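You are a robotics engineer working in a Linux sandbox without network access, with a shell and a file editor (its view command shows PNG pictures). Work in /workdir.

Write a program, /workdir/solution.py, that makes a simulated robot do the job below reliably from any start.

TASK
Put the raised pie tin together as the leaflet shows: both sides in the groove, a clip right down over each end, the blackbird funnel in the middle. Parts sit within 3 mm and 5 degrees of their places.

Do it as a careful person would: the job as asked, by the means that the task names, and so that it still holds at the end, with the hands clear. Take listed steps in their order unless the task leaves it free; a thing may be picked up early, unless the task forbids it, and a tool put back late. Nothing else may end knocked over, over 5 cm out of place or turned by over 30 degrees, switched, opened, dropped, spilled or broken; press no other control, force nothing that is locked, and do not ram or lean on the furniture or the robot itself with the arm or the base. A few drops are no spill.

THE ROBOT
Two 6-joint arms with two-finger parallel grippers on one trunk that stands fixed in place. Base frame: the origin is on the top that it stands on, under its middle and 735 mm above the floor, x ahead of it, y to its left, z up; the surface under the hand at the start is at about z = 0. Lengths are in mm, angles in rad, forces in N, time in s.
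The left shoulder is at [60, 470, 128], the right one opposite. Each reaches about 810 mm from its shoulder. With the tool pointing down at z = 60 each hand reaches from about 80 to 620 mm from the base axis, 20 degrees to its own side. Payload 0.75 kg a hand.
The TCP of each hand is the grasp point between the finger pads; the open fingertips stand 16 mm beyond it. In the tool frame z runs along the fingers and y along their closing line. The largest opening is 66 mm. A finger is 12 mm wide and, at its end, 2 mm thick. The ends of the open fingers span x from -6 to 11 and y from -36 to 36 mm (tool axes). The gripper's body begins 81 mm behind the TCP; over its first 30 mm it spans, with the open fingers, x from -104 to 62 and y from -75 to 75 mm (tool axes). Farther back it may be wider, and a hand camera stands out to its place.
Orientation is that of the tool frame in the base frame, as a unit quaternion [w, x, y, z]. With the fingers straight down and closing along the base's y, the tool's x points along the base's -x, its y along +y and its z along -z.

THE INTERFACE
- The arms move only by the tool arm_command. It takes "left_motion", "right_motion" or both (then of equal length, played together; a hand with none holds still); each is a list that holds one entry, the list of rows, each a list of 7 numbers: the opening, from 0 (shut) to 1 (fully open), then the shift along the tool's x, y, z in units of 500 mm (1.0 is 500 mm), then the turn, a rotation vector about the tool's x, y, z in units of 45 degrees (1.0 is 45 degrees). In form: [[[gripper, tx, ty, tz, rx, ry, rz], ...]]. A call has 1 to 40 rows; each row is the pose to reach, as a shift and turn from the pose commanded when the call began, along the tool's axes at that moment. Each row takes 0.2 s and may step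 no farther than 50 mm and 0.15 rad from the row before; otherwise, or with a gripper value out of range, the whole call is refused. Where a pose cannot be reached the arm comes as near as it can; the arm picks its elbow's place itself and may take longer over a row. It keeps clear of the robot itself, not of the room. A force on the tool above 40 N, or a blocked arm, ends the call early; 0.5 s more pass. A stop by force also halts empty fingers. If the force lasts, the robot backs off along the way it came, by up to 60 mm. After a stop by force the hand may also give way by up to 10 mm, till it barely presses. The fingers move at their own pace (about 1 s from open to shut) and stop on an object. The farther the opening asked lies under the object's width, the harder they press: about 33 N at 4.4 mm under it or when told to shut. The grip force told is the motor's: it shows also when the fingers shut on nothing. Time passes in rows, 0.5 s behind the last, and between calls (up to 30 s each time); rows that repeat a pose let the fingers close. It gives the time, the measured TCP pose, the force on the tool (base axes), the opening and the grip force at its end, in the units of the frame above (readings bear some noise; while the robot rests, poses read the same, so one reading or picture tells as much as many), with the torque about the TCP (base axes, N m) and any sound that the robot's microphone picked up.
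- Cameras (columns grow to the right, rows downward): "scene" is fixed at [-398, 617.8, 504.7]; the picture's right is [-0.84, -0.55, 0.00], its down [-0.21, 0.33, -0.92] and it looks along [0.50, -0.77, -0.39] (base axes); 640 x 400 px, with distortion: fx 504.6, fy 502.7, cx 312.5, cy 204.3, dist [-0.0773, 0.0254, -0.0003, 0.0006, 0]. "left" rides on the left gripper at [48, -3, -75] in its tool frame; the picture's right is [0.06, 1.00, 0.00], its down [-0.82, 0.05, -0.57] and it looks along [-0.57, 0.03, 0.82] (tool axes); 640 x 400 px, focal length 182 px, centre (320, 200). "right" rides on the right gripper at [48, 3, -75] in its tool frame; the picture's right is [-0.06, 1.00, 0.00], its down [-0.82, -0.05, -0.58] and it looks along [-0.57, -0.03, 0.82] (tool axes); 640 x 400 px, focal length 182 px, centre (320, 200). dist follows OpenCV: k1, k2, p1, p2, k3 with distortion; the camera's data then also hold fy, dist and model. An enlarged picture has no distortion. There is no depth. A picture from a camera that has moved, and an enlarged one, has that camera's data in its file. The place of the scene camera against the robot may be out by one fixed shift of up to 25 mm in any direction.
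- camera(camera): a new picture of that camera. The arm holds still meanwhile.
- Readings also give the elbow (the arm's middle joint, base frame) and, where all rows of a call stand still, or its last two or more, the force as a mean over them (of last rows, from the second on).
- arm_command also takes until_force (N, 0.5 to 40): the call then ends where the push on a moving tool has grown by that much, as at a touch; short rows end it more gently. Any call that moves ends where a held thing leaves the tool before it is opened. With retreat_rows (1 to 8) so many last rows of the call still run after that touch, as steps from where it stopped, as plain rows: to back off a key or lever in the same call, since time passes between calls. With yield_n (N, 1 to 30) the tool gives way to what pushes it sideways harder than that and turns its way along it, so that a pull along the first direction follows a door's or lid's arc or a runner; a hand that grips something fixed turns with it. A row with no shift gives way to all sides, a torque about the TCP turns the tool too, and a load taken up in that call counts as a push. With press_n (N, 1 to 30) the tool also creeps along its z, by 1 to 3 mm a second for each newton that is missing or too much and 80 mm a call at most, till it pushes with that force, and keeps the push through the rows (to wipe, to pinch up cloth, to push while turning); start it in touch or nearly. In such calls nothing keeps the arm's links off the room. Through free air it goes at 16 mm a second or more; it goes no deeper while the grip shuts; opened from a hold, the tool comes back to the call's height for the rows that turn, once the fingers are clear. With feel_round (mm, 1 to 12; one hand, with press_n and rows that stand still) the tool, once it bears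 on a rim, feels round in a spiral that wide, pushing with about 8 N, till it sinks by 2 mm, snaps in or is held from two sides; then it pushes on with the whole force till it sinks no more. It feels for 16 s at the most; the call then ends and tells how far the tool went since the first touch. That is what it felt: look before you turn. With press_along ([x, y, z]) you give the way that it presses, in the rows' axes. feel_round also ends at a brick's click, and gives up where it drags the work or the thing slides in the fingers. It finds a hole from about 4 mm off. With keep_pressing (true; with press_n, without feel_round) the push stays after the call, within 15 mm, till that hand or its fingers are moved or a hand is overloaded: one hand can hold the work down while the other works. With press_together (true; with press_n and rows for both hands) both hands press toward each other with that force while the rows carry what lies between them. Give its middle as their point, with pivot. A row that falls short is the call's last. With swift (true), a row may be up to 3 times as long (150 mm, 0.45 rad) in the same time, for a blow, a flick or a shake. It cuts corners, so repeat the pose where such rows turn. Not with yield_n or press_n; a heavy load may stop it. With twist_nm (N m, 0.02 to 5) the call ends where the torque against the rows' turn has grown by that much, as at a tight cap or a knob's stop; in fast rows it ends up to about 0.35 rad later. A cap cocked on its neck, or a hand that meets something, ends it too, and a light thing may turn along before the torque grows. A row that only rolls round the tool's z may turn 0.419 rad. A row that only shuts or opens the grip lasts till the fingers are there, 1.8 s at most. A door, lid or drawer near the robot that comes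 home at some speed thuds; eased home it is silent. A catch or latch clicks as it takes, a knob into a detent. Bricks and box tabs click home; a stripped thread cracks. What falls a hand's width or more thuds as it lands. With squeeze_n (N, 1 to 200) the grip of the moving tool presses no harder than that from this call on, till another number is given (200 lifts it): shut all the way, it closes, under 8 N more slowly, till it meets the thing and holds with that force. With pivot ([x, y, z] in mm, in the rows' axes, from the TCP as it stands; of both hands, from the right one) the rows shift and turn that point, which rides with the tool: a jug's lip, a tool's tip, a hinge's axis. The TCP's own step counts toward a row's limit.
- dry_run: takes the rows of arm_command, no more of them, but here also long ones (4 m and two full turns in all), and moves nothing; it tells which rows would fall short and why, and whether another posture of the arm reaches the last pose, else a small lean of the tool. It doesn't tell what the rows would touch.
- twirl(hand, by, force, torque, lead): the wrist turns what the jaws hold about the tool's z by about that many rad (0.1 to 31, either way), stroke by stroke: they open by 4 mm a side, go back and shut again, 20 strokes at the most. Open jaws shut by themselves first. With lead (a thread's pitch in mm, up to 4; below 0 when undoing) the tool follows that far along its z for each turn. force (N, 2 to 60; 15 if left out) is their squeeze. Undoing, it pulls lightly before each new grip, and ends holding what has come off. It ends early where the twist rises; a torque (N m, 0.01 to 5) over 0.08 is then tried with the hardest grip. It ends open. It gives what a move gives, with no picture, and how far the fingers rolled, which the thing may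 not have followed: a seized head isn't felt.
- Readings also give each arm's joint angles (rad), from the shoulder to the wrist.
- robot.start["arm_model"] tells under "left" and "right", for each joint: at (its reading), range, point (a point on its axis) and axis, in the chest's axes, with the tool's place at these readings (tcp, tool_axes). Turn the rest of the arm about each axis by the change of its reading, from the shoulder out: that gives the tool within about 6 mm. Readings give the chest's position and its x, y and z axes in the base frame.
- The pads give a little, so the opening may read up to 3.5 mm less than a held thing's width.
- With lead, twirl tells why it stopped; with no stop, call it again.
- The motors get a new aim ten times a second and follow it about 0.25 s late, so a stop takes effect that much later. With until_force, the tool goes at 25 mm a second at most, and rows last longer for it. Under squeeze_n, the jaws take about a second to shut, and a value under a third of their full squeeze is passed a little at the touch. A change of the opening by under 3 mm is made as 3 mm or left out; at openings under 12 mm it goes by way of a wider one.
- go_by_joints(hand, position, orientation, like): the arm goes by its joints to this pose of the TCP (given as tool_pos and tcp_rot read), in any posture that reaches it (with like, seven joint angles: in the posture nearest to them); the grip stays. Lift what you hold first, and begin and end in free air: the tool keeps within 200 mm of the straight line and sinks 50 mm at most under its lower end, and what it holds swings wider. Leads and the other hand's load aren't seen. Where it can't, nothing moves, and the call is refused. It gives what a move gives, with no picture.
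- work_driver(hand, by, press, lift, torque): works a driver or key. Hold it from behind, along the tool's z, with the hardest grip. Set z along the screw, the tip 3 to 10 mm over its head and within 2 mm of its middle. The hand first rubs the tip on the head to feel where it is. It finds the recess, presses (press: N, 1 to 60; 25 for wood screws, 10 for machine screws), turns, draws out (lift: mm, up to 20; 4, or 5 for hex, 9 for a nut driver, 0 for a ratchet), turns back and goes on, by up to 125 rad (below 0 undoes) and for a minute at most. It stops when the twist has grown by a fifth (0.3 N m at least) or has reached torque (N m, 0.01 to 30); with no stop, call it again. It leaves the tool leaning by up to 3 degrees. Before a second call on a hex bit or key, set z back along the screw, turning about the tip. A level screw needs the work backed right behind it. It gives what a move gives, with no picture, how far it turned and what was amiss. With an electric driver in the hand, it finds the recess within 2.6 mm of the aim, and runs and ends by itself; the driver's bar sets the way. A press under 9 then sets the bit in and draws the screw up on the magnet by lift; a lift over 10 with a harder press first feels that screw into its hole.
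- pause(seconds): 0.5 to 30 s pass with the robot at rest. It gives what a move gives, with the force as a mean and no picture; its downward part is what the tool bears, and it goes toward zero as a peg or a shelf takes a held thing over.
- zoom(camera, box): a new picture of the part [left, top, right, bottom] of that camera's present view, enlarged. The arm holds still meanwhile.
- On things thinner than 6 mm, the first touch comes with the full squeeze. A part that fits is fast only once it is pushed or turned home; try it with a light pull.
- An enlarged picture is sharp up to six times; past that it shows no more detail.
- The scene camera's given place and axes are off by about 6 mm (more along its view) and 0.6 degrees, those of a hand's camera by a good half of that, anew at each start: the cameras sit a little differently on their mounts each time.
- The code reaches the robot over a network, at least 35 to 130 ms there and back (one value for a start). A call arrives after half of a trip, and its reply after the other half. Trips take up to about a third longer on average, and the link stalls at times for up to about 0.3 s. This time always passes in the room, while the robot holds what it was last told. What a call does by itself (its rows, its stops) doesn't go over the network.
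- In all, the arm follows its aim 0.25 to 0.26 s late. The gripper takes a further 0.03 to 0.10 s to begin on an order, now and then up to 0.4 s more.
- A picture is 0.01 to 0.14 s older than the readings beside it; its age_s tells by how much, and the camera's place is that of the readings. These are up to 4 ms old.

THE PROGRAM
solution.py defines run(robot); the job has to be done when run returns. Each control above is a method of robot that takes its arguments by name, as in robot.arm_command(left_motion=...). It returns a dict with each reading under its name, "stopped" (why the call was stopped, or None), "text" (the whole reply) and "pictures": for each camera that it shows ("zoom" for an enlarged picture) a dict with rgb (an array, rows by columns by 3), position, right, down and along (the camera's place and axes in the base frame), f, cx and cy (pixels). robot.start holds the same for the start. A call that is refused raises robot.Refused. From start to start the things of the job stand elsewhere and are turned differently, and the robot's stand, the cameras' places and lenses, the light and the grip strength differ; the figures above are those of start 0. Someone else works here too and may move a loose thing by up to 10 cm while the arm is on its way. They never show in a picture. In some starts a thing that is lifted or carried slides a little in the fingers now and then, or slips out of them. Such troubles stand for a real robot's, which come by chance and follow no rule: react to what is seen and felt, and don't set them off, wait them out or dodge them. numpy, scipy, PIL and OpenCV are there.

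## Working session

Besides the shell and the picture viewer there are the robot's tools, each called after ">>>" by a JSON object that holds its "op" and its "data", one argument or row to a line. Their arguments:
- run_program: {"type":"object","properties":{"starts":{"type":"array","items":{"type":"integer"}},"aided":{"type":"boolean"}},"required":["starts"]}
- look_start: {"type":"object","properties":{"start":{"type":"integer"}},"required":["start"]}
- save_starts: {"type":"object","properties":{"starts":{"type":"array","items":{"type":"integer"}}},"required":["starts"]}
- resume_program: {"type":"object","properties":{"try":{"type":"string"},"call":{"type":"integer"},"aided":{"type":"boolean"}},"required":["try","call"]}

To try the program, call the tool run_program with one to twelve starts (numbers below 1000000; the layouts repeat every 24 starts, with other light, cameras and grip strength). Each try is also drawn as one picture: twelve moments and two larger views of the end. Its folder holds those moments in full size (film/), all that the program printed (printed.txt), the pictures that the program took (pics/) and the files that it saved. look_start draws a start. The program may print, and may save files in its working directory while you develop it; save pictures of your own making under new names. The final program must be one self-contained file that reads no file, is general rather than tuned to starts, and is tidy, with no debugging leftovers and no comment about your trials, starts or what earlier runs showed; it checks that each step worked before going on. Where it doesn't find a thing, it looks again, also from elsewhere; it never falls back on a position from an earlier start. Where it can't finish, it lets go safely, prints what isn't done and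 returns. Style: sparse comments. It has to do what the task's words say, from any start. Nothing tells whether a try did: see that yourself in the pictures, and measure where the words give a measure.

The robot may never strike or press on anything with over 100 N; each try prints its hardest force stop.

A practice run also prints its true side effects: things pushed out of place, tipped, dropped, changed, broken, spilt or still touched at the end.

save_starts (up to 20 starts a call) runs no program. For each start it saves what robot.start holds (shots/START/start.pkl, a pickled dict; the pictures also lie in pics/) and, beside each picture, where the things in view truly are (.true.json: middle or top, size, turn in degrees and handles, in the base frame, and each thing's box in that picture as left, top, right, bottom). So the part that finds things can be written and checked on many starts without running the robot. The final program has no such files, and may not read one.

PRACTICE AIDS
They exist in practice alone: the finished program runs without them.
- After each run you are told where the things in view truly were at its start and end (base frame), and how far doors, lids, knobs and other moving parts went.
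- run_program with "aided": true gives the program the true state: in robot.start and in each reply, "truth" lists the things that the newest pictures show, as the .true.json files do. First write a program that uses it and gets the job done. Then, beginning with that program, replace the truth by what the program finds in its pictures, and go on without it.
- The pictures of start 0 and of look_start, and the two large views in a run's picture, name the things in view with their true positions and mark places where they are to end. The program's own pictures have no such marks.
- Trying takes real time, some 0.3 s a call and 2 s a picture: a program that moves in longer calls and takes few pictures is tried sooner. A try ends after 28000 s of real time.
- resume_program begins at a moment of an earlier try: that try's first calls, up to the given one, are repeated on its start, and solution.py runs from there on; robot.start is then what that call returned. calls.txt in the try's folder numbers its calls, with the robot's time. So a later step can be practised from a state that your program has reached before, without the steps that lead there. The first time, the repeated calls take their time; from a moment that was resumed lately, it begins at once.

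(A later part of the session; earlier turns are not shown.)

```bash
cd /workdir && wc -l src/*.py && cat src/p1.py src/p2.py
```

```text
  253 src/p1.py
  205 src/p2.py
  174 src/p3.py
  181 src/p4.py
  114 src/p5.py
  115 src/p6.py
  246 src/p7.py
  293 src/p8.py
 1581 total
"""Assembles the raised pie tin in the leaflet's order: funnel, two sides, two clips.

The hand cameras fit edge models of the parts. The same fits calibrate the soft arms.
Lengths are in mm, angles in rad, poses are 4 x 4 matrices, twists are (shift, turn).
"""
import itertools

import cv2
import numpy as np
from scipy.linalg import block_diag
from scipy.ndimage import gaussian_filter1d
from scipy.spatial import ConvexHull
from scipy.spatial.transform import Rotation

DEG = np.pi / 180
X, Y, Z = np.eye(3)
DOWN = np.diag([-1.0, 1.0, -1.0])


class Trouble(Exception):
    """A step didn't work."""


# ---------------------------------------------------------------- geometry

def unit(v):
    return v / (np.linalg.norm(v, axis=-1, keepdims=True) + 1e-12)


def turn(vector):
    return cv2.Rodrigues(np.asarray(vector, float))[0]


def turn_vector(R):
    sine = np.array([R[2, 1] - R[1, 2], R[0, 2] - R[2, 0], R[1, 0] - R[0, 1]]) / 2
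    cosine = (np.trace(R) - 1) / 2
    if cosine < -0.99:
        return cv2.Rodrigues(np.ascontiguousarray(R))[0].ravel()
    return unit(sine) * np.arctan2(np.linalg.norm(sine), cosine)


def rot_y(angle):
    c, s = np.cos(angle), np.sin(angle)
    return np.array([[c, 0, s], [0, 1, 0], [-s, 0, c]])


def rot_z(angle):
    c, s = np.cos(angle), np.sin(angle)
    return np.array([[c, -s, 0], [s, c, 0], [0, 0, 1]])


def pose(position=(0, 0, 0), R=None):
    T = np.eye(4)
    T[:3, 3] = position
    if R is not None:
        T[:3, :3] = R
    return T


def inverse(T):
    return pose(-T[:3, 3] @ T[:3, :3], T[:3, :3].T)


def apply(T, points):
    return np.asarray(points, float) @ T[:3, :3].T + T[:3, 3]


def from_twist(twist):
    return pose(twist[:3], turn(twist[3:]))


def to_twist(T):
    return np.concatenate([T[:3, 3], turn_vector(T[:3, :3])])


def adjoint(T):
    (x, y, z), R = T[:3, 3], T[:3, :3]
    A = np.zeros((6, 6))
    A[:3, :3] = A[3:, 3:] = R
    A[:3, 3:] = np.array([[0, -z, y], [z, 0, -x], [-y, x, 0]]) @ R
    return A


def distance(A, B):
    return np.linalg.norm(A[:3, 3] - B[:3, 3])


def tilt(T):
    return np.arccos(np.clip(T[2, 2], -1, 1))


def heading(T):
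    return np.arctan2(T[1, 0] - T[0, 1], T[0, 0] + T[1, 1])


def spread(shift, turning):
    return np.concatenate([np.broadcast_to(shift, 3), np.broadcast_to(turning, 3) * DEG]).astype(float)


def between(A, B, share):
    return A @ from_twist(share * to_twist(inverse(A) @ B))


# ---------------------------------------------------------------- arms

UPPER_ARM, FOREARM, HAND = np.hypot(300, 60), 300.0, 199.75
BEND = np.arctan2(60, 300)
LOWEST = np.array([-2.9, -1.2, 0.40, -2.9, 0.30, -2.95])
HIGHEST = np.array([2.9, 1.18, 2.95, 2.9, 2.13, 2.95])
SLACK = np.array([0.7, 1.0, 1.2, 2.0, 2.0, 2.5]) / 1000
FULL_OPENING = 66.0


class Arm:
    """Kinematics and motion of one arm, in the joint angles that its motors read."""

    def __init__(self, robot, name):
        self.robot, self.name = robot, name
        self.side = 1 if name == "left" else -1
        self.shoulder = np.array([60, 470 * self.side, 128.0])
        self.opening = FULL_OPENING
        self.friction = np.array([[0, 0, -2, 0, -9, 0], [5, 8, 5, 2, 2.5, 4]]).T / 1000
        self.doubt = np.tile(np.diag([0.004, 0.002]) ** 2, (6, 1, 1))
        self.read(robot.start)
        self.aim = self.forward(self.q + self.lead(self.q, 0))

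    def frames(self, q):
        upper = rot_z(q[0])
        fore = upper @ rot_y(q[1] + q[2])
        cuff = fore @ rot_z(q[3])
        R = cuff @ rot_y(q[4]) @ rot_z(q[5])
        elbow = self.shoulder + UPPER_ARM * (upper @ rot_y(q[1] + BEND))[:, 2]
        wrist = elbow + FOREARM * fore[:, 2]
        axes = np.array([Z, upper[:, 1], upper[:, 1], fore[:, 2], cuff[:, 1], R[:, 2]])
        origins = np.array([self.shoulder, self.shoulder, elbow, wrist, wrist, wrist])
        return axes, origins, pose(wrist + HAND * R[:, 2], R)

    def forward(self, q):
        return self.frames(q)[2]

    def backward(self, T):
        wrist = T[:3, 3] - HAND * T[:3, 2] - self.shoulder
        reach = np.linalg.norm(wrist)
        slope = np.arctan2(np.hypot(*wrist[:2]), wrist[2])
        excess = UPPER_ARM ** 2 - FOREARM ** 2
        upper = slope - np.arccos(min(1, (reach ** 2 + excess) / (2 * UPPER_ARM * reach))) - BEND
        fore = slope + np.arccos(np.clip((reach ** 2 - excess) / (2 * FOREARM * reach), -1, 1))
        azimuth = np.arctan2(wrist[1], wrist[0])
        M = (rot_z(azimuth) @ rot_y(fore)).T @ T[:3, :3]
        return np.array([azimuth, upper, fore - upper, np.arctan2(M[1, 2], M[0, 2]),
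                         np.arccos(np.clip(M[2, 2], -1, 1)), np.arctan2(M[2, 1], -M[2, 0])])

    def gravity(self, q):
        """The joints' load from the arm's own weight, in rough units."""
        axes, origins, T = self.frames(q)
        palm = origins[3] + 100 * T[:3, 2]
        load = np.zeros(6)
        for mass, point, joints in ((0.7, origins[2], 2), (0.7, origins[3], 3), (0.6, palm, 6),
                                    (0.3, palm - 50 * T[:3, 0], 6)):
            lever = point - origins[:joints]
            load[:joints] += mass * (lever[:, 0] * axes[:joints, 1] - lever[:, 1] * axes[:joints, 0])
        return load / 1000

    def band(self, q):
        return np.array([1, 0.33 + 1.1 * self.gravity(q)[1], 1, 1, 1, 1])

    def lead(self, q, heading):
        """How far the command is ahead of joints that have last moved that way."""
        sag = np.array([0, -0.02 * self.gravity(q)[1], 0, 0, 0, 0])
        return sag + self.friction[:, 0] + self.friction[:, 1] * self.band(q) * heading

    def learn(self, heading, travel):
        """Kalman update of each joint's offset and friction from where it came to rest."""
        self.doubt[:, 0, 0] += 0.0004 ** 2 + (0.004 * min(travel, 1)) ** 2
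        surprise = self.backward(self.aim) - self.q - self.lead(self.q, heading)
        for j in np.flatnonzero(heading):
            H = np.array([1, self.band(self.q)[j] * heading[j]])
            gain = self.doubt[j] @ H / (H @ self.doubt[j] @ H + 0.002 ** 2)
            self.friction[j] += gain * np.clip(surprise[j], -0.012, 0.012)
            self.doubt[j] -= np.outer(gain, H @ self.doubt[j])
        self.friction[:, 1] = np.maximum(self.friction[:, 1], 0.001)

    def read(self, reply):
        R = Rotation.from_quat(np.roll(reply[self.name + "_tcp_rot"], -1)).as_matrix()
        self.q = self.backward(pose(reply[self.name + "_tool_pos"], R))
        self.width = reply[self.name + "_grip_width"]
        self.force = np.array(reply[self.name + "_contact_force"])

    def send(self, aims, **options):
        """Plays commanded poses; returns why the robot cut them short, or None."""
        while aims:
            twists = [to_twist(inverse(self.aim) @ T) for T in aims[:40]]
            rows = [[self.opening / FULL_OPENING, *(t[:3] / 500), *(t[3:] / (45 * DEG))]
                    for t in itertools.takewhile(lambda t: np.linalg.norm(t[3:]) < 2.8, twists)]
            motion = {self.name + "_motion": [np.array(rows).tolist()]}
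            reply = self.robot.arm_command(**motion, **options)
            self.aim, aims = aims[len(rows) - 1], aims[len(rows):]
            self.read(reply)
            reason = reply["stopped"] or ("out of reach" if "out of reach" in reply["text"] else None)
            if reason:
                self.rest()
                return reason
        return None

    def rest(self):
        """Commands the pose that the arm has: that takes the load off it and makes the command known."""
        reply = self.robot.pause(seconds=0.5)
        self.read(reply)
        self.aim = self.forward(self.q + self.lead(self.q, 0))
        orientation = np.roll(Rotation.from_matrix(self.aim[:3, :3]).as_quat(), 1)
        try:
            self.read(self.robot.go_by_joints(hand=self.name, position=self.aim[:3, 3].tolist(),
                                              orientation=orientation.tolist(),
                                              like=list(reply[self.name + "_joint angles"])))
        except self.robot.Refused:
            self.doubt[:, 0, 0] += 0.008 ** 2

    def timed(self, path, pace):
        """Spaces rows along a joint path, easing in and out."""
        path = np.array([self.q, *path])
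        poses = [self.forward(q) for q in path]
        legs = [max(distance(A, B) / 28, np.abs(b - a).max() / 0.1, np.abs(b - a).sum() / 0.2,
                    np.linalg.norm(turn_vector(A[:3, :3].T @ B[:3, :3])) / 0.1, 1e-9)
                for a, b, A, B in zip(path, path[1:], poses, poses[1:])]
        along = np.concatenate([[0], np.cumsum(legs)]) / pace
        for count in itertools.count(2):
            k = np.arange(count)
            speed = np.minimum(1, np.minimum((k + 1) / 3, (count - k - 0.5) / 4))
            if speed.sum() >= along[-1]:
                break
        marks = np.cumsum(speed) / speed.sum() * along[-1]
        return np.stack([np.interp(marks, along, joint) for joint in path.T], 1)

    def follow(self, path, pace=1.0, free=True, **options):
        """Moves along a joint path, leading each joint by its friction and sag."""
        start = anchor = self.q
        strain = self.backward(self.aim) - start - self.lead(start, 0)
        resting = np.clip(strain / (self.friction[:, 1] * self.band(start)), -2, 2)
        heading, aims = np.zeros(6), []
        for q in self.timed(path, pace):
            moving = np.abs(q - anchor) > SLACK
            heading = np.where(moving, np.sign(q - anchor), heading)
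            anchor = np.where(moving, q, anchor)
            goal = np.where(heading == 0, start, q)
            aims.append(self.forward(goal + self.lead(q, np.where(heading == 0, resting, heading))))
        reason = self.send(aims + [aims[-1]] * 2, **options)
        if free and not reason:
            self.learn(heading, np.linalg.norm(self.q - start))
        return reason

    def grip(self, opening):
        self.opening = opening
        self.send([self.aim] * 4)


# ---------------------------------------------------------------- shapes

BRIGHT, ON_TABLE, DARK, WARM, RIDGE, STEP = range(6)
EDGE = np.dtype([("point", float, 3), ("tangent", float, 3), ("outward", float, 3),
                 ("faces", float, (2, 3)), ("kind", int), ("outline", bool)])


def creases(corners, spacing):
    """Points along a convex piece's edges, with their direction and the two faces that meet there."""
    hull = ConvexHull(corners)
    for face, neighbours in enumerate(hull.neighbors):
        for k, other in enumerate(neighbours):
            faces = hull.equations[[face, other], :3]
            if other > face and faces[0] @ faces[1] < 0.99999:
                a, b = hull.points[np.delete(hull.simplices[face], k)]
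                count = max(1, round(np.linalg.norm(b - a) / spacing))
                for share in (np.arange(count) + 0.5) / count:
                    yield a + share * (b - a), unit(b - a), faces


def outline(corners, kind, spacing, keep=lambda point: True, outermost=True):
    """Edges that show where they bound a convex piece; the outermost must bound the whole body too."""
    return [(point, tangent, unit(faces.sum(0)), faces, kind, outermost)
            for point, tangent, faces in creases(corners, spacing) if keep(point)]


def line(points, outward, kind, facing=None):
    """A fixed edge; with facing, it shows only from that side."""
    points = np.asarray(points, float)
    outward = np.broadcast_to(outward, points.shape)
    faces = [(Z, -Z)] * len(points) if facing is None else [(n, 0 * n) for n in facing]
    return [(p, t, o, f, kind, False)
            for p, t, o, f in zip(points, unit(np.gradient(points, axis=0)), outward, faces)]


def box(xs, ys, zs):
    return np.array(list(itertools.product(xs, ys, zs)), float)


def circle(count):
    angles = np.arange(count) * 2 * np.pi / count
    return np.stack([np.cos(angles), np.sin(angles), 0 * angles], 1)


def lathe(profile, count=20):
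    return np.vstack([radius * circle(count) + z * Z for z, radius in profile])


class Body:
    """Convex pieces, for clearance and hiding, and the edges that a camera can fit."""

    def __init__(self, pieces, edges=(), spacing=14, least_share=0.65):
        planes = [np.unique(ConvexHull(p).equations.round(4), axis=0) for p in pieces]
        self.planes = np.vstack(planes)
        self.firsts = np.cumsum([0] + [len(p) for p in planes[:-1]])
        self.corners = np.vstack(pieces)
        points = np.vstack([self.corners] + [[c[0] for c in creases(p, spacing)] for p in pieces])
        self.points = points[np.unique((points / 5).round(), axis=0, return_index=True)[1]]
        self.centre = (self.corners.min(0) + self.corners.max(0)) / 2
        self.radius = np.linalg.norm(self.corners - self.centre, axis=1).max()
        self.edges, self.least_share = np.array(list(edges), EDGE), least_share

    def clearances(self, points):
        heights = points @ self.planes[:, :3].T + self.planes[:, 3]
        return np.maximum.reduceat(heights, self.firsts, axis=1).min(1)

    def clearance(self, points):
        return self.clearances(points[np.linalg.norm(points - self.centre, axis=1) < self.radius + FAR]).min(initial=FAR)

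    def hides(self, eye, points, margin=0.0, beyond=-2.0):
        """Which lines of sight meet the body, up to so far beyond their points."""
        start = self.planes[:, :3] @ eye + self.planes[:, 3] - margin
        closing = (eye - points) @ self.planes[:, :3].T
        crossing = start / np.where(np.abs(closing) < 1e-9, 1e-9, closing)
        enter = np.maximum.reduceat(np.where(closing > -1e-9, crossing, 0), self.firsts, axis=1)
        leave = np.minimum.reduceat(np.where(closing > -1e-9, np.inf, crossing), self.firsts, axis=1)
        end = 1 + beyond / np.linalg.norm(eye - points, axis=1)
        return (np.maximum(enter, 0) < np.minimum(leave, end[:, None])).any(1)


FAR = 50.0


def gap(these, those):
    """The least clearance between two lists of (body, pose), up to FAR."""
    least = FAR
    for (a, A), (b, B) in itertools.product(these, those):
        if np.linalg.norm(apply(A, a.centre) - apply(B, b.centre)) < a.radius + b.radius + least:
            T = inverse(B) @ A
            least = min(least, b.clearance(apply(T, a.points)), a.clearance(apply(inverse(T), b.points)))
    return least


ARC_CENTRE, WALL_RADIUS, PLATE_RADIUS = 42.67, 90.6, 109.1
GROOVE_FLOOR, ISLAND_TOP, RING_TOP = 4.0, 11.0, 17.0
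SIDE_HEIGHT, FLANGE_END, CLIP_PLACE = 75.0, 102.0, 90.0
SLOT_DEPTH, CLIP_HEIGHT, BLADE_TOP = 50.0, 68.0, 66.0


def arc(radius, z, count, share=1.0):
    """One of the two curves of the tin's oval, and its outward directions."""
    angles = np.arccos(ARC_CENTRE / radius) * share * np.linspace(-1, 1, count)
    outward = np.stack([np.sin(angles), np.cos(angles), 0 * angles], 1)
    return radius * outward + [0, -ARC_CENTRE, z], outward


def oval(radius, heights, count=11):
    half = np.vstack([arc(radius, z, count)[0] for z in heights])
    return np.vstack([half, half * [-1, -1, 1]])


def make_base():
    points, outward = arc(PLATE_RADIUS, 3.7, 56, 0.97)
    edges = [e for flip in ([1, 1, 1], [-1, -1, 1]) for e in line(points * flip, outward * flip, ON_TABLE)]
    return Body([oval(PLATE_RADIUS, (0, GROOVE_FLOOR)), oval(96.5, (1, ISLAND_TOP)),
                 lathe([(1, 20.3), (RING_TOP, 20.3)], 10)], edges, least_share=0.8)


def make_side():
    inner, outer = (arc(WALL_RADIUS + d, 0, 11, s)[0] for d, s in ((-1.1, 1), (1.1, 0.975)))
    sections = [np.vstack([inner[k:k + 2], outer[k:k + 2]]) for k in range(10)]
    edges = line(arc(WALL_RADIUS, SIDE_HEIGHT - 0.2, 56, 0.94)[0], Z, RIDGE)
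    heights = np.arange(5, 72, 6)
    for s in (-1, 1):
        sections += [box((79 * s, FLANGE_END * s), (0, 2.4), (0,)), box((99 * s, FLANGE_END * s), (0, 4.8), (0,))]
        edges += outline(np.vstack([sections[-1], sections[-1] + SIDE_HEIGHT * Z]), STEP, 6, lambda p: 3 < p[2] < 72)
        foot, outward = arc(WALL_RADIUS + 1.1 * s, 0, 28, 0.92)
        edges += line(foot, -Z, STEP, facing=s * outward - 0.2 * Z)
        along = s * np.arange(83, 99, 2.5)
        edges += line([(x, 1.0, SIDE_HEIGHT - 0.2) for x in along], Z, RIDGE)
        for y, normal in ((0, -Y), (2.4, Y)):
            edges += line([(x, y, 0) for x in along[::2]], -Z, STEP, facing=[normal - 0.2 * Z] * 4)
        edges += line([(s * 79, 0, z) for z in heights], X, STEP, facing=[-Y] * len(heights))
    return Body([np.vstack([p, p + SIDE_HEIGHT * Z]) for p in sections], edges, least_share=0.55)


def make_funnel():
    trunk = lathe([(0, 16.2), (30, 16.5), (45, 16), (56, 13.5), (70, 9.8)])
    head = lathe([(69, 9.8), (77, 10), (83, 9.7), (89, 7.5), (92, 3)], 12)
    edges = outline(trunk, DARK, 4, lambda p: 15 < p[2] < 69) + outline(head, DARK, 3, lambda p: 70 < p[2] < 89)
    edges += outline(trunk, STEP, 4, lambda p: 1 < p[2] < 11)
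    for z, outward, kind in ((0, -Z, STEP), (12, Z, BRIGHT)):
        edges += line(16.2 * circle(32) + z * Z, outward, kind, facing=circle(32) - 0.03 * Z)
    beak = []
    for root, lean, length in (((0, -0.1, 91.8), 10, 10.5), ((0, 4.9, 90.6), -38, 11.6)):
        cone = lathe([(0, 2.8), (length, 0.3)], 10)
        beak.append(apply(pose(root, turn(lean * DEG * X)), cone))
        edges += outline(beak[-1], WARM, 1.5, lambda p: 1 < np.linalg.norm(p - root) - 2.5 < 7, False)
    for s in (-1, 1):
        ring = circle(8)[:, [2, 0, 1]]
        edges += line(1.85 * ring + [s * 10.6, 1, 82.3], ring, WARM, facing=[s * X] * 8)
    return Body([trunk, head, *beak], edges, least_share=0.55)


def make_clip():
    def prism(section):
        return np.array([(x, y, z) for x in (-4.5, 4.5) for y, z in section], float)

    half = [(5.4, SLOT_DEPTH), (8, 56.5), (8, 63), (6, 66.5), (2.5, CLIP_HEIGHT)]
    pieces = [prism([(s * y, z) for y, z in half for s in (-1, 1)])]
    prong = [(5, 0), (6.9, 0), (5.4, SLOT_DEPTH), (2.8, SLOT_DEPTH), (2.8, 6)]
    pieces += [prism([(s * y, z) for y, z in prong]) for s in (-1, 1)]
    return Body(pieces, [e for p in pieces for e in outline(p, WARM, 2.5)], spacing=8)


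def make_holder():
    plate = box((-55, 55), (-25, 25), (0, 10))
    blades = [box((x - 8, x + 8), (-2.4, 2.4), (1, BLADE_TOP)) for x in (-30, 30)]
    return Body([plate, *blades], outline(plate, WARM, 4))


def make_finger(s):
    """The finger on side s of the tool's y, with its pad at y = 0."""
    sections = [((-1.5, 8), 2, 16), ((-6, 11), 7, 0), ((-14, 21), 31, -42), ((-16, 24), 36, -81)]
    return Body([np.vstack([box(xs, (0, s * thickness), (z,)) for xs, thickness, z in sections])], spacing=9)


def make_fingertips():
    """The outline of the fully open fingers as their own camera sees it."""
    edges = []
    for s in (-1, 1):
        for a, b, outward in FINGER_LINES:
            edges += line(np.linspace(a, b, 8) * [1, s, 1], np.multiply(outward, [1, s, 1]), DARK)
    return Body([box((-1, 1), (-1, 1), (-200, -199))], edges)


FINGER_LINES = [((7, 33.05, 16), (-0.5, 33.05, 16), (0, -1, 1)),
                ((-2, 33.3, 14), (-5.5, 33.6, -4), (-1, -1, 0)),
                ((9.2, 35.5, 14), (16.8, 47, -19), (1, 0, 0))]

BASE, SIDE, FUNNEL, CLIP, HOLDER = make_base(), make_side(), make_funnel(), make_clip(), make_holder()
LEAFLET = Body([np.vstack([box((-210, 210), (-97, 97), (0,)), box((-210, 210), (36, 46), (265,))])], spacing=30)
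FINGERS, FINGERTIPS = {s: make_finger(s) for s in (-1, 1)}, make_fingertips()
PALM = Body([box((-38, 38), (-75, 75), (-111, -81)), box((-106, -30), (-25, 25), (-152, -102)),
             box((-34, 34), (-34, 34), (-228, -111))], spacing=20)
LENS = Body([box((34, 62), (-16, 16), (-95, -66))])
LIMBS = [Body([box((-32, 32), (-36, 36), (-20, 310))], spacing=35),
         Body([box((-16, 16), (-36, 36), (-20, 316)), box((-16, 90), (-36, 36), (275, 320))], spacing=35)]
POLE = Body([lathe([(0, 48), (95, 48)], 10), lathe([(90, 36), (135, 30)], 8),
             np.vstack([lathe([(100, 24)], 8), lathe([(700, 24)], 8) - 170 * X])], spacing=30)
PEDESTAL = Body([lathe([(0, 108), (16, 108)], 8), lathe([(0, 76), (160, 70)], 8),
                 box((-190, -60), (-55, 55), (0, 75))], spacing=30)
KEEP_OUT = Body([lathe([(0, 132), (82, 132)], 16), lathe([(0, 78), (155, 78)], 10)], spacing=30)
```

```bash
cd /workdir && cat src/p3.py src/p7.py
```

```text
# ---------------------------------------------------------------- estimation

class Unknown:
    """Numbers that the graph estimates; their prior is zero."""

    def __init__(self, graph, sigma):
        self.value, self.sigma = np.zeros(len(sigma)), np.asarray(sigma, float)
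        self.index = graph.add(self)


class Link(Unknown):
    """An uncertain pose in a chain of poses; it gives along and about the pivot's axes."""

    def __init__(self, graph, prior, sigma, pivot=None):
        super().__init__(graph, sigma)
        self.pivot = prior if pivot is None else pivot
        self.rest = inverse(self.pivot) @ prior

    def pose(self):
        return self.pivot @ from_twist(self.value) @ self.rest

    def extend(self, T):
        T = T @ self.pivot @ from_twist(self.value)
        return T @ self.rest, adjoint(T)


class Stance:
    """The start of a chain: a hand at given joint readings."""

    def __init__(self, hand, q):
        self.hand, self.q, self.load, self.index = hand, q, hand.gravity(q), hand.errors.index

    def extend(self, _):
        axes, origins, T = self.hand.frames(self.q + self.hand.error(self.load))
        twists = np.hstack([np.cross(origins, axes), axes]).T
        return T, np.hstack([twists, twists * self.load])


def chain_pose(chain):
    T = np.eye(4)
    for element in chain:
        T = element.extend(T)[0]
    return T


class Graph:
    """Least squares over the arms' errors and the things' poses, from all sightings."""

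    def __init__(self):
        self.unknowns, self.sightings, self.covariance = [], [], np.zeros((0, 0))

    def add(self, unknown):
        first = len(self.covariance)
        self.covariance = block_diag(self.covariance, np.diag(unknown.sigma ** 2))
        self.unknowns.append(unknown)
        return slice(first, len(self.covariance))

    def drop_last(self):
        first = self.unknowns.pop().index.start
        self.covariance = self.covariance[:first, :first]

    def relative(self, origin, target):
        """The pose of one chain's end from the other's, and its derivative in the target's frame."""
        ends, J = [], np.zeros((6, len(self.covariance)))
        for chain, sign in ((origin, -1), (target, 1)):
            T = np.eye(4)
            for element in chain:
                T, columns = element.extend(T)
                J[:, element.index] += sign * columns
            ends.append(T)
        return inverse(ends[0]) @ ends[1], adjoint(inverse(ends[1])) @ J

    def predict(self, origin, target):
        T, J = self.relative(origin, target)
        return T, J @ self.covariance @ J.T

    def solve(self, rounds=2):
        sigma = np.concatenate([u.sigma for u in self.unknowns])
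        for _ in range(rounds):
            rows, misses = [np.diag(1 / sigma)], [np.concatenate([u.value for u in self.unknowns]) / sigma]
            for camera, target, match in self.sightings:
                T, J = self.relative(camera, target)
                miss = match.weights @ to_twist(inverse(match.T) @ T) + match.miss
                trust = 1 if match.fresh else (1 + (miss @ miss / 25) ** 2) ** -0.25
                rows.append(trust * match.weights @ J)
                misses.append(trust * miss)
            A = np.vstack(rows) * sigma
            self.covariance = np.linalg.inv(A.T @ A) * np.outer(sigma, sigma)
            step = -self.covariance @ (np.concatenate(misses) @ A / sigma)
            for u in self.unknowns:
                u.value = u.value + step[u.index]
            for _, _, match in self.sightings:
                match.fresh = False


class Hand(Arm):
    """An arm with its calibration: true poses instead of read ones."""

    def __init__(self, robot, name, graph):
        super().__init__(robot, name)
        self.graph, self.held, self.tint = graph, None, np.array([75.0, 100.0, 130.0])
        self.errors = Unknown(graph, [0.015, 0.02, 0.02, 0.05, 0.05, 0.05, 1e-3, 0.02, 0.025, 0.08, 0.08, 0.05])
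        data = robot.start["pictures"][name]
        left, _, right = np.linalg.svd(np.stack([data["right"], data["down"], data["along"]], 1))
        camera = pose(data["position"], left @ right)
        self.mount = Link(graph, inverse(self.forward(self.q)) @ camera, spread((2.4, 2.4, 4.5), 0.4))
        self.renew()

    def renew(self):
        """Allows for a new small error, as after a long move or a change of load."""
        self.drift, self.drift_q = Link(self.graph, np.eye(4), spread(0.3, 0.08)), self.q

    def follow(self, path, pace=1.0, free=True, **options):
        reason = super().follow(path, pace, free, **options)
        if np.linalg.norm(self.q - self.drift_q) > 0.6:
            self.renew()
        return reason

    def error(self, load):
        return self.errors.value[:6] + self.errors.value[6:] * load

    def chain(self):
        return [Stance(self, self.q), self.drift]

    def tool(self, q=None):
        q = self.q if q is None else q
        return self.forward(q + self.error(self.gravity(q))) @ self.drift.pose()

    def joints(self, T):
        """The readings at which the tool truly has this pose, or None."""
        true = self.backward(T @ inverse(self.drift.pose()))
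        q = true - self.error(self.gravity(true - self.error(self.gravity(true))))
        return q if (q > LOWEST).all() and (q < HIGHEST).all() and true[2] > BEND + 0.05 else None

    def bodies(self, q=None, opening=None):
        """The two fingers, palm, camera, forearm, upper arm and pedestal."""
        q = self.q if q is None else q
        opening = self.width if opening is None else opening
        origins, T = self.frames(q)[1], self.tool(q)
        parts = [(FINGERS[s], T @ pose(s * opening / 2 * Y)) for s in (-1, 1)] + [(PALM, T), (LENS, T)]
        for limb, origin, pitch in zip(LIMBS, origins[2:0:-1], (q[1] + q[2], q[1])):
            parts.append((limb, pose(origin, rot_z(q[0]) @ rot_y(pitch))))
        return parts + [(PEDESTAL, pose(self.shoulder * [1, 1, 0]))]


class Thing:
    """A thing on the table (no parent), on another thing or in a hand."""

    def __init__(self, name, body, graph):
        self.name, self.body, self.graph = name, body, graph
        self.parent = self.link = self.last = None

    def put(self, parent, T, shift, turning):
        """Gives it a new pose on its parent, uncertain by so many mm and degrees."""
        pivot, sigma = pose(apply(T, self.body.centre)), spread(shift, turning)
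        if parent is None:
            sigma[2:5] = spread(0.02, 0.01)[2:5]
        elif isinstance(parent, Hand):
            pivot, sigma = np.eye(4), sigma * [1, 0.5, 1, 0.6, 1.6, 0.6]
        self.parent, self.link = parent, Link(self.graph, T, sigma, pivot)

    def loosen(self, shift, turning):
        self.put(self.parent, self.link.pose(), shift, turning)

    def chain(self):
        return (self.parent.chain() if self.parent else []) + [self.link]

    def known(self):
        return self.link is not None and (not isinstance(self.parent, Thing) or self.parent.known())

    def pose(self):
        return chain_pose(self.chain())


# ---------------------------------------------------------------- planning

ROOF = 130.0
TRAVEL_GAP = 18.0


def raised(T, height):
    return pose(height * Z) @ T


def backed(T, height=ROOF):
    """A tool pose drawn back along its fingers till their tips are at this height."""
    return T @ pose(min(0, (apply(T, 16 * Z)[2] - height) / max(-T[2, 2], 0.5)) * Z)


def stance(hand, position, yaw, pitch):
    """Joints for a pose that is mirrored between the hands; angles in degrees."""
    R = rot_z(-hand.side * yaw * DEG) @ rot_y(pitch * DEG) @ DOWN
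    return hand.backward(pose(np.multiply(position, [1, hand.side, 1]), R))


def home(hand):
    return stance(hand, (270, 400, 230), 10, 0)


def reachable(hand, poses, jump=0.6):
    """Joints for a row of tool poses, or None if one is out of reach or the wrist flips."""
    path = []
    for T in poses:
        path.append(hand.joints(T))
        if path[-1] is None or np.abs(path[-1] - path[-2:][0]).max() > jump:
            return None
    return path


def straight(hand, start, goal):
    count = int(distance(start, goal) / 12 + np.linalg.norm(to_twist(inverse(start) @ goal)[3:]) / 0.1) + 1
    return reachable(hand, (between(start, goal, (k + 1) / count) for k in range(count)))


def find_way(start, goal, scale, rounds, rng, free, bounds=None):
    """Free states from start to goal, by two random trees and short cuts, or None."""
    low, high = np.minimum(start, goal) - 0.45 * scale, np.maximum(start, goal) + 0.45 * scale
    for axis, limits in (bounds or {}).items():
        low[axis], high[axis] = limits

    def leg(a, b):
        return list(np.linspace(a, b, int(20 * np.linalg.norm((b - a) / scale)) + 2)[1:])

    def grow(tree, target):
        way = min(tree, key=lambda way: np.linalg.norm((way[-1] - target) / scale))
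        tree.append(way + list(itertools.takewhile(free, leg(way[-1], target))))
        return tree[-1][-1]

    trees = [[[start]], [[goal]]]
    for k in range(rounds):
        reached = grow(trees[k % 2], rng.uniform(low, high) if k else goal)
        if np.array_equal(grow(trees[1 - k % 2], reached), reached):
            way = trees[0][-1] + trees[1][-1][-2::-1]
            for _ in range(40 if k else 0):
                a, b = np.sort(rng.choice(len(way), 2, replace=False))
                if all(free(state) for state in leg(way[a], way[b])[:-1]):
                    way[a + 1:b + 1] = leg(way[a], way[b])
            return way
    return None


class Space:
    """The room that a hand has, with what it holds."""

    def __init__(self, scene, hand, without=(), alone=False):
        self.hand, self.rng, self.room = hand, scene.rng, scene.room
        self.solids = scene.solids(hand.held, *without)
        self.other = scene.other(hand).bodies()[-1 if alone else 0:]
        self.load = [(hand.held.body, hand.held.link.pose())] if hand.held else []

    def clearance(self, q, opening=None, floor=0.0):
        parts = self.hand.bodies(q, opening)
        load = [(body, parts[2][1] @ T) for body, T in self.load]
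        points = np.vstack([apply(T, body.corners) for body, T in load + parts[:6]])
        lowest = points[:-len(LIMBS[1].corners), 2].min() - floor
        return min(lowest, (points - self.room[0]).min(), (self.room[1] - points).min(), gap(parts[:6], self.solids),
                   gap(load, self.solids + self.other) - 10, gap(load, parts[5:]),
                   gap(parts[:4], [parts[5], (KEEP_OUT, parts[6][1])]) + 4, gap(parts[:6], self.other) - 20)

    def test(self, goal, floor, least=TRAVEL_GAP):
        """A test of joints for their distance from things, which may be less near the start and the goal."""
        ends = [(self.hand.forward(q), self.clearance(q, floor=floor)) for q in (self.hand.q, goal)]

        def free(q):
            return q is not None and self.clearance(q, floor=floor) >= min(
                least, *(clear - 2 + 0.1 * distance(self.hand.forward(q), end) for end, clear in ends))
        return free

    def route(self, goal, rounds=150):
        """A path that stays above everything loose, or None."""
        free = self.test(goal, 0 if self.load else ROOF - TRAVEL_GAP - 5)
        return find_way(self.hand.q, goal, np.array([1, 1.2, 1.6, 3, 2.5, 4]), rounds, self.rng,
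                        lambda q: np.array_equal(q, q.clip(LOWEST - 0.05, HIGHEST + 0.05)) and free(q))

    def carry(self, goal):
        """A path that keeps the load upright, and low if it can, or None."""
        hand, grasp = self.hand, inverse(self.load[0][1])
        ends = [hand.tool(q) @ self.load[0][1] for q in (hand.q, goal)]
        start, end = (np.array([*T[:3, 3], heading(T)]) for T in ends)
        rolled = goal - hand.q
        end[3] += 2 * np.pi * round((rolled[0] - rolled[5] + start[3] - end[3]) / (2 * np.pi))

        def joints(state):
            return hand.joints(pose(state[:3], rot_z(state[3])) @ grasp)

        for headroom, least in ((20, TRAVEL_GAP), (20, 11), (135, TRAVEL_GAP), (135, 6)):
            free = self.test(goal, 0, least)
            way = find_way(start, end, np.array([400, 400, 250, 4]), 150, self.rng,
                           lambda state: free(joints(state)), {2: (36, max(start[2], end[2], 30) + headroom)})
            if way is not None:
                return [joints(state) for state in way[:-1]] + [goal]
        return self.route(goal)


class Handling:
    """How one kind of part is taken and where it belongs on the base."""

    def __init__(self, grips, leans, places, points, entry, lift, openings, widths, push, play, aside=0.0):
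        self.grasps = [(pose(point, rot_z(yaw * DEG) @ DOWN @ rot_y(lean * DEG)), cost + (lean / 25) ** 2)
                       for point, yaw, cost in grips for lean in np.unique([leans, np.negative(leans)])]
        self.places, self.points, self.lift, self.aside = places, np.array(points, float), lift, aside
        self.entry, self.hover, self.widths, self.push, self.play = entry, entry + 24, widths, push, play
        self.approach, self.release = openings

    def staging(self, place):
        return raised(place, self.hover) @ pose(self.aside * Y)


def wall_point(angle):
    return WALL_RADIUS * rot_z(angle * DEG) @ Y + [0, -ARC_CENTRE, SIDE_HEIGHT - 3]


def turned(position):
    return [pose(position, rot_z(angle)) for angle in (0, np.pi)]


# Each place lists the poses that fill it.
HANDLING = {
    FUNNEL: Handling([((0, 0, 38), yaw, 0) for yaw in range(0, 360, 15)], (0, 10, 20, 30, 40),
                     [turned(ISLAND_TOP * Z)], [(0, 0, 0)], entry=6, lift=26, openings=(58, 52),
                     widths=(26, 36), push=8, play=((0.4, 0.4, 0.2), (0.3, 0.3, 3))),
    SIDE: Handling([(wall_point(a), a + flip, abs(a) / 10) for a in range(-45, 46, 15) for flip in (0, 180)],
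                   (0, 8, 16, 24, 32), [[T] for T in turned(GROOVE_FLOOR * Z)],
                   [(-75, 8, 0), (0, 48, 0), (75, 8, 0)], entry=7, lift=23, openings=(24, 14),
                   widths=(0.5, 6), push=9, play=((1.3, 0.7, 0.2), (0.2, 0.2, 1.0)), aside=30),
    CLIP: Handling([((0, 0, 61), yaw, 0) for yaw in (0, 180)] + [((0, 0, 70), yaw, 1) for yaw in (90, 270)],
                   (0, 8, 16, 24, 30, 36, 42),
                   [turned((x, 0, GROOVE_FLOOR + SIDE_HEIGHT - SLOT_DEPTH)) for x in (-CLIP_PLACE, CLIP_PLACE)],
                   [(0, 0, 0)], entry=SLOT_DEPTH, lift=66, openings=(32, 28),
                   widths=(6, 18), push=26, play=((1.5, 1.0, 0.7), (1, 1.5, 2.5))),
}


def plan_transfer(scene, things, places, failed=()):
    """The best (hand, thing, grasp, place) for one of the things and one of the poses on the base."""
    handling, options = HANDLING[things[0].body], []
    for hand, (grasp, cost) in itertools.product(scene.hands, handling.grasps):
        sources = [(thing, reachable(hand, [backed(T @ grasp), T @ grasp, raised(T @ grasp, handling.lift)], 1.5))
                   for thing in things for T in [thing.pose()]]
        targets = [(place, reachable(hand, [backed(T @ grasp), T @ grasp, raised(T @ grasp, handling.hover),
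                                            raised(handling.staging(T) @ grasp, 6)], 1.5))
                   for place in places for T in [scene.base.pose() @ place]]
        for (thing, take), (place, give) in itertools.product(sources, targets):
            if take and give:
                slack = min((np.array(take + give) - LOWEST).min(), (HIGHEST - np.array(take + give)).min())
                total = cost + 0.4 / (slack + 0.1) + 0.2 * np.abs(take[1] - give[1]) @ [4, 2, 2, 1, 1, 1]
                total += 3 * sum(hand is other and grasp is tried for other, _, tried, _ in failed)
                options.append((total, hand, thing, grasp, place, take, give))
    best, least = None, np.inf
    for total, hand, thing, grasp, place, take, give in sorted(options, key=lambda option: option[0]):
        if total > least:
            break
        space = Space(scene, hand, [thing], alone=True)
        clear = min(space.clearance(take[0], FULL_OPENING) - 5, *(space.clearance(q, handling.approach) for q in take[1:]))
        if clear > 3:
            tight = min(space.clearance(q, handling.release) for q in give)
            total += 12 / clear + 6 / (max(tight, 0) + 1)
            if tight > 0.5 and total < least:
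                best, least = (hand, thing, grasp, place), total
    return best


def doubt(covariance, points):
    """The largest standard deviation among a body's points."""
    moves = np.array([adjoint(pose(-point))[:3] for point in points])
    return np.sqrt(np.einsum("nij,jk,nik->n", moves, covariance, moves).max())


def viewpoints(scene, hand, target):
    """Joints from which a hand's camera looks at the target, between its fingers or past them."""
    yield hand.q
    for azimuth, slope, reach, slant in itertools.product(range(0, 360, 20), (22, 35, 50), (230, 330, 450), (12, 45)):
        facing = rot_z((azimuth + scene.rng.uniform(0, 20)) * DEG)
        eye = target - reach * facing @ rot_y(slope * DEG) @ X
        R = facing @ rot_y((slope + slant - 90) * DEG) @ DOWN
        q = hand.joints(pose(eye - R @ hand.mount.pose()[:3, 3], R))
        if q is not None:
            yield q


def foresee(scene, hand, q, things, focus):
    """The equations that a picture from these joints should give."""
    chain = [Stance(hand, q), hand.drift, hand.mount]
    to_camera = inverse(chain_pose(chain))
    corner, size = framing(apply(to_camera, focus))
    f, rows = FOCUS * FRAME[0] / size[0], [np.zeros((1, len(scene.graph.covariance)))]
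    robot = hand.bodies(q)[:2] + scene.other(hand).bodies()

    def covers(points):
        pixels = points[:, :2] / np.maximum(points[:, 2:], 1) * FOCUS + FRAME / 2 - corner
        return ((pixels > 0) & (pixels < size)).all(1)

    for thing in things:
        T, slopes = scene.graph.relative(chain, thing.chain())
        edges = visible_edges(thing.body, T, [(b, to_camera @ B) for b, B in robot + scene.solids(thing)], covers)
        if len(edges) >= 20:
            points, _, J = edge_geometry(edges, T, f)
            rows.append(condense(J, np.zeros(len(J)), 0.6 * edge_weights(f / points[:, 2]), T)[0] @ slopes)
    return np.vstack(rows)


def plan_view(scene, hand, origin, thing, points, things, focus, avoid=()):
    """A path to where a picture tells most about the thing's points, as seen from the origin."""
    space, graph, options = Space(scene, hand), scene.graph, []
    J = graph.relative(origin.chain(), thing.chain())[1]
    spread_out = graph.covariance @ J.T
    for q in viewpoints(scene, hand, focus.mean(0)):
        fresh = all(distance(hand.forward(q), hand.forward(old)) > 50 for old in avoid)
        if fresh and space.clearance(q, floor=ROOF - 25) > 22:
            H = foresee(scene, hand, q, things, focus)
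            gained = H @ spread_out
            left = J @ spread_out - gained.T @ np.linalg.solve(H @ graph.covariance @ H.T + np.eye(len(H)), gained)
            options.append((doubt(left, points) * (1 + 0.03 * np.abs(q - hand.q).sum()), q))
    for _, q in sorted(options, key=lambda option: option[0])[:6]:
        path = space.route(q, 40)
        if path is not None:
            return path
    return None
```

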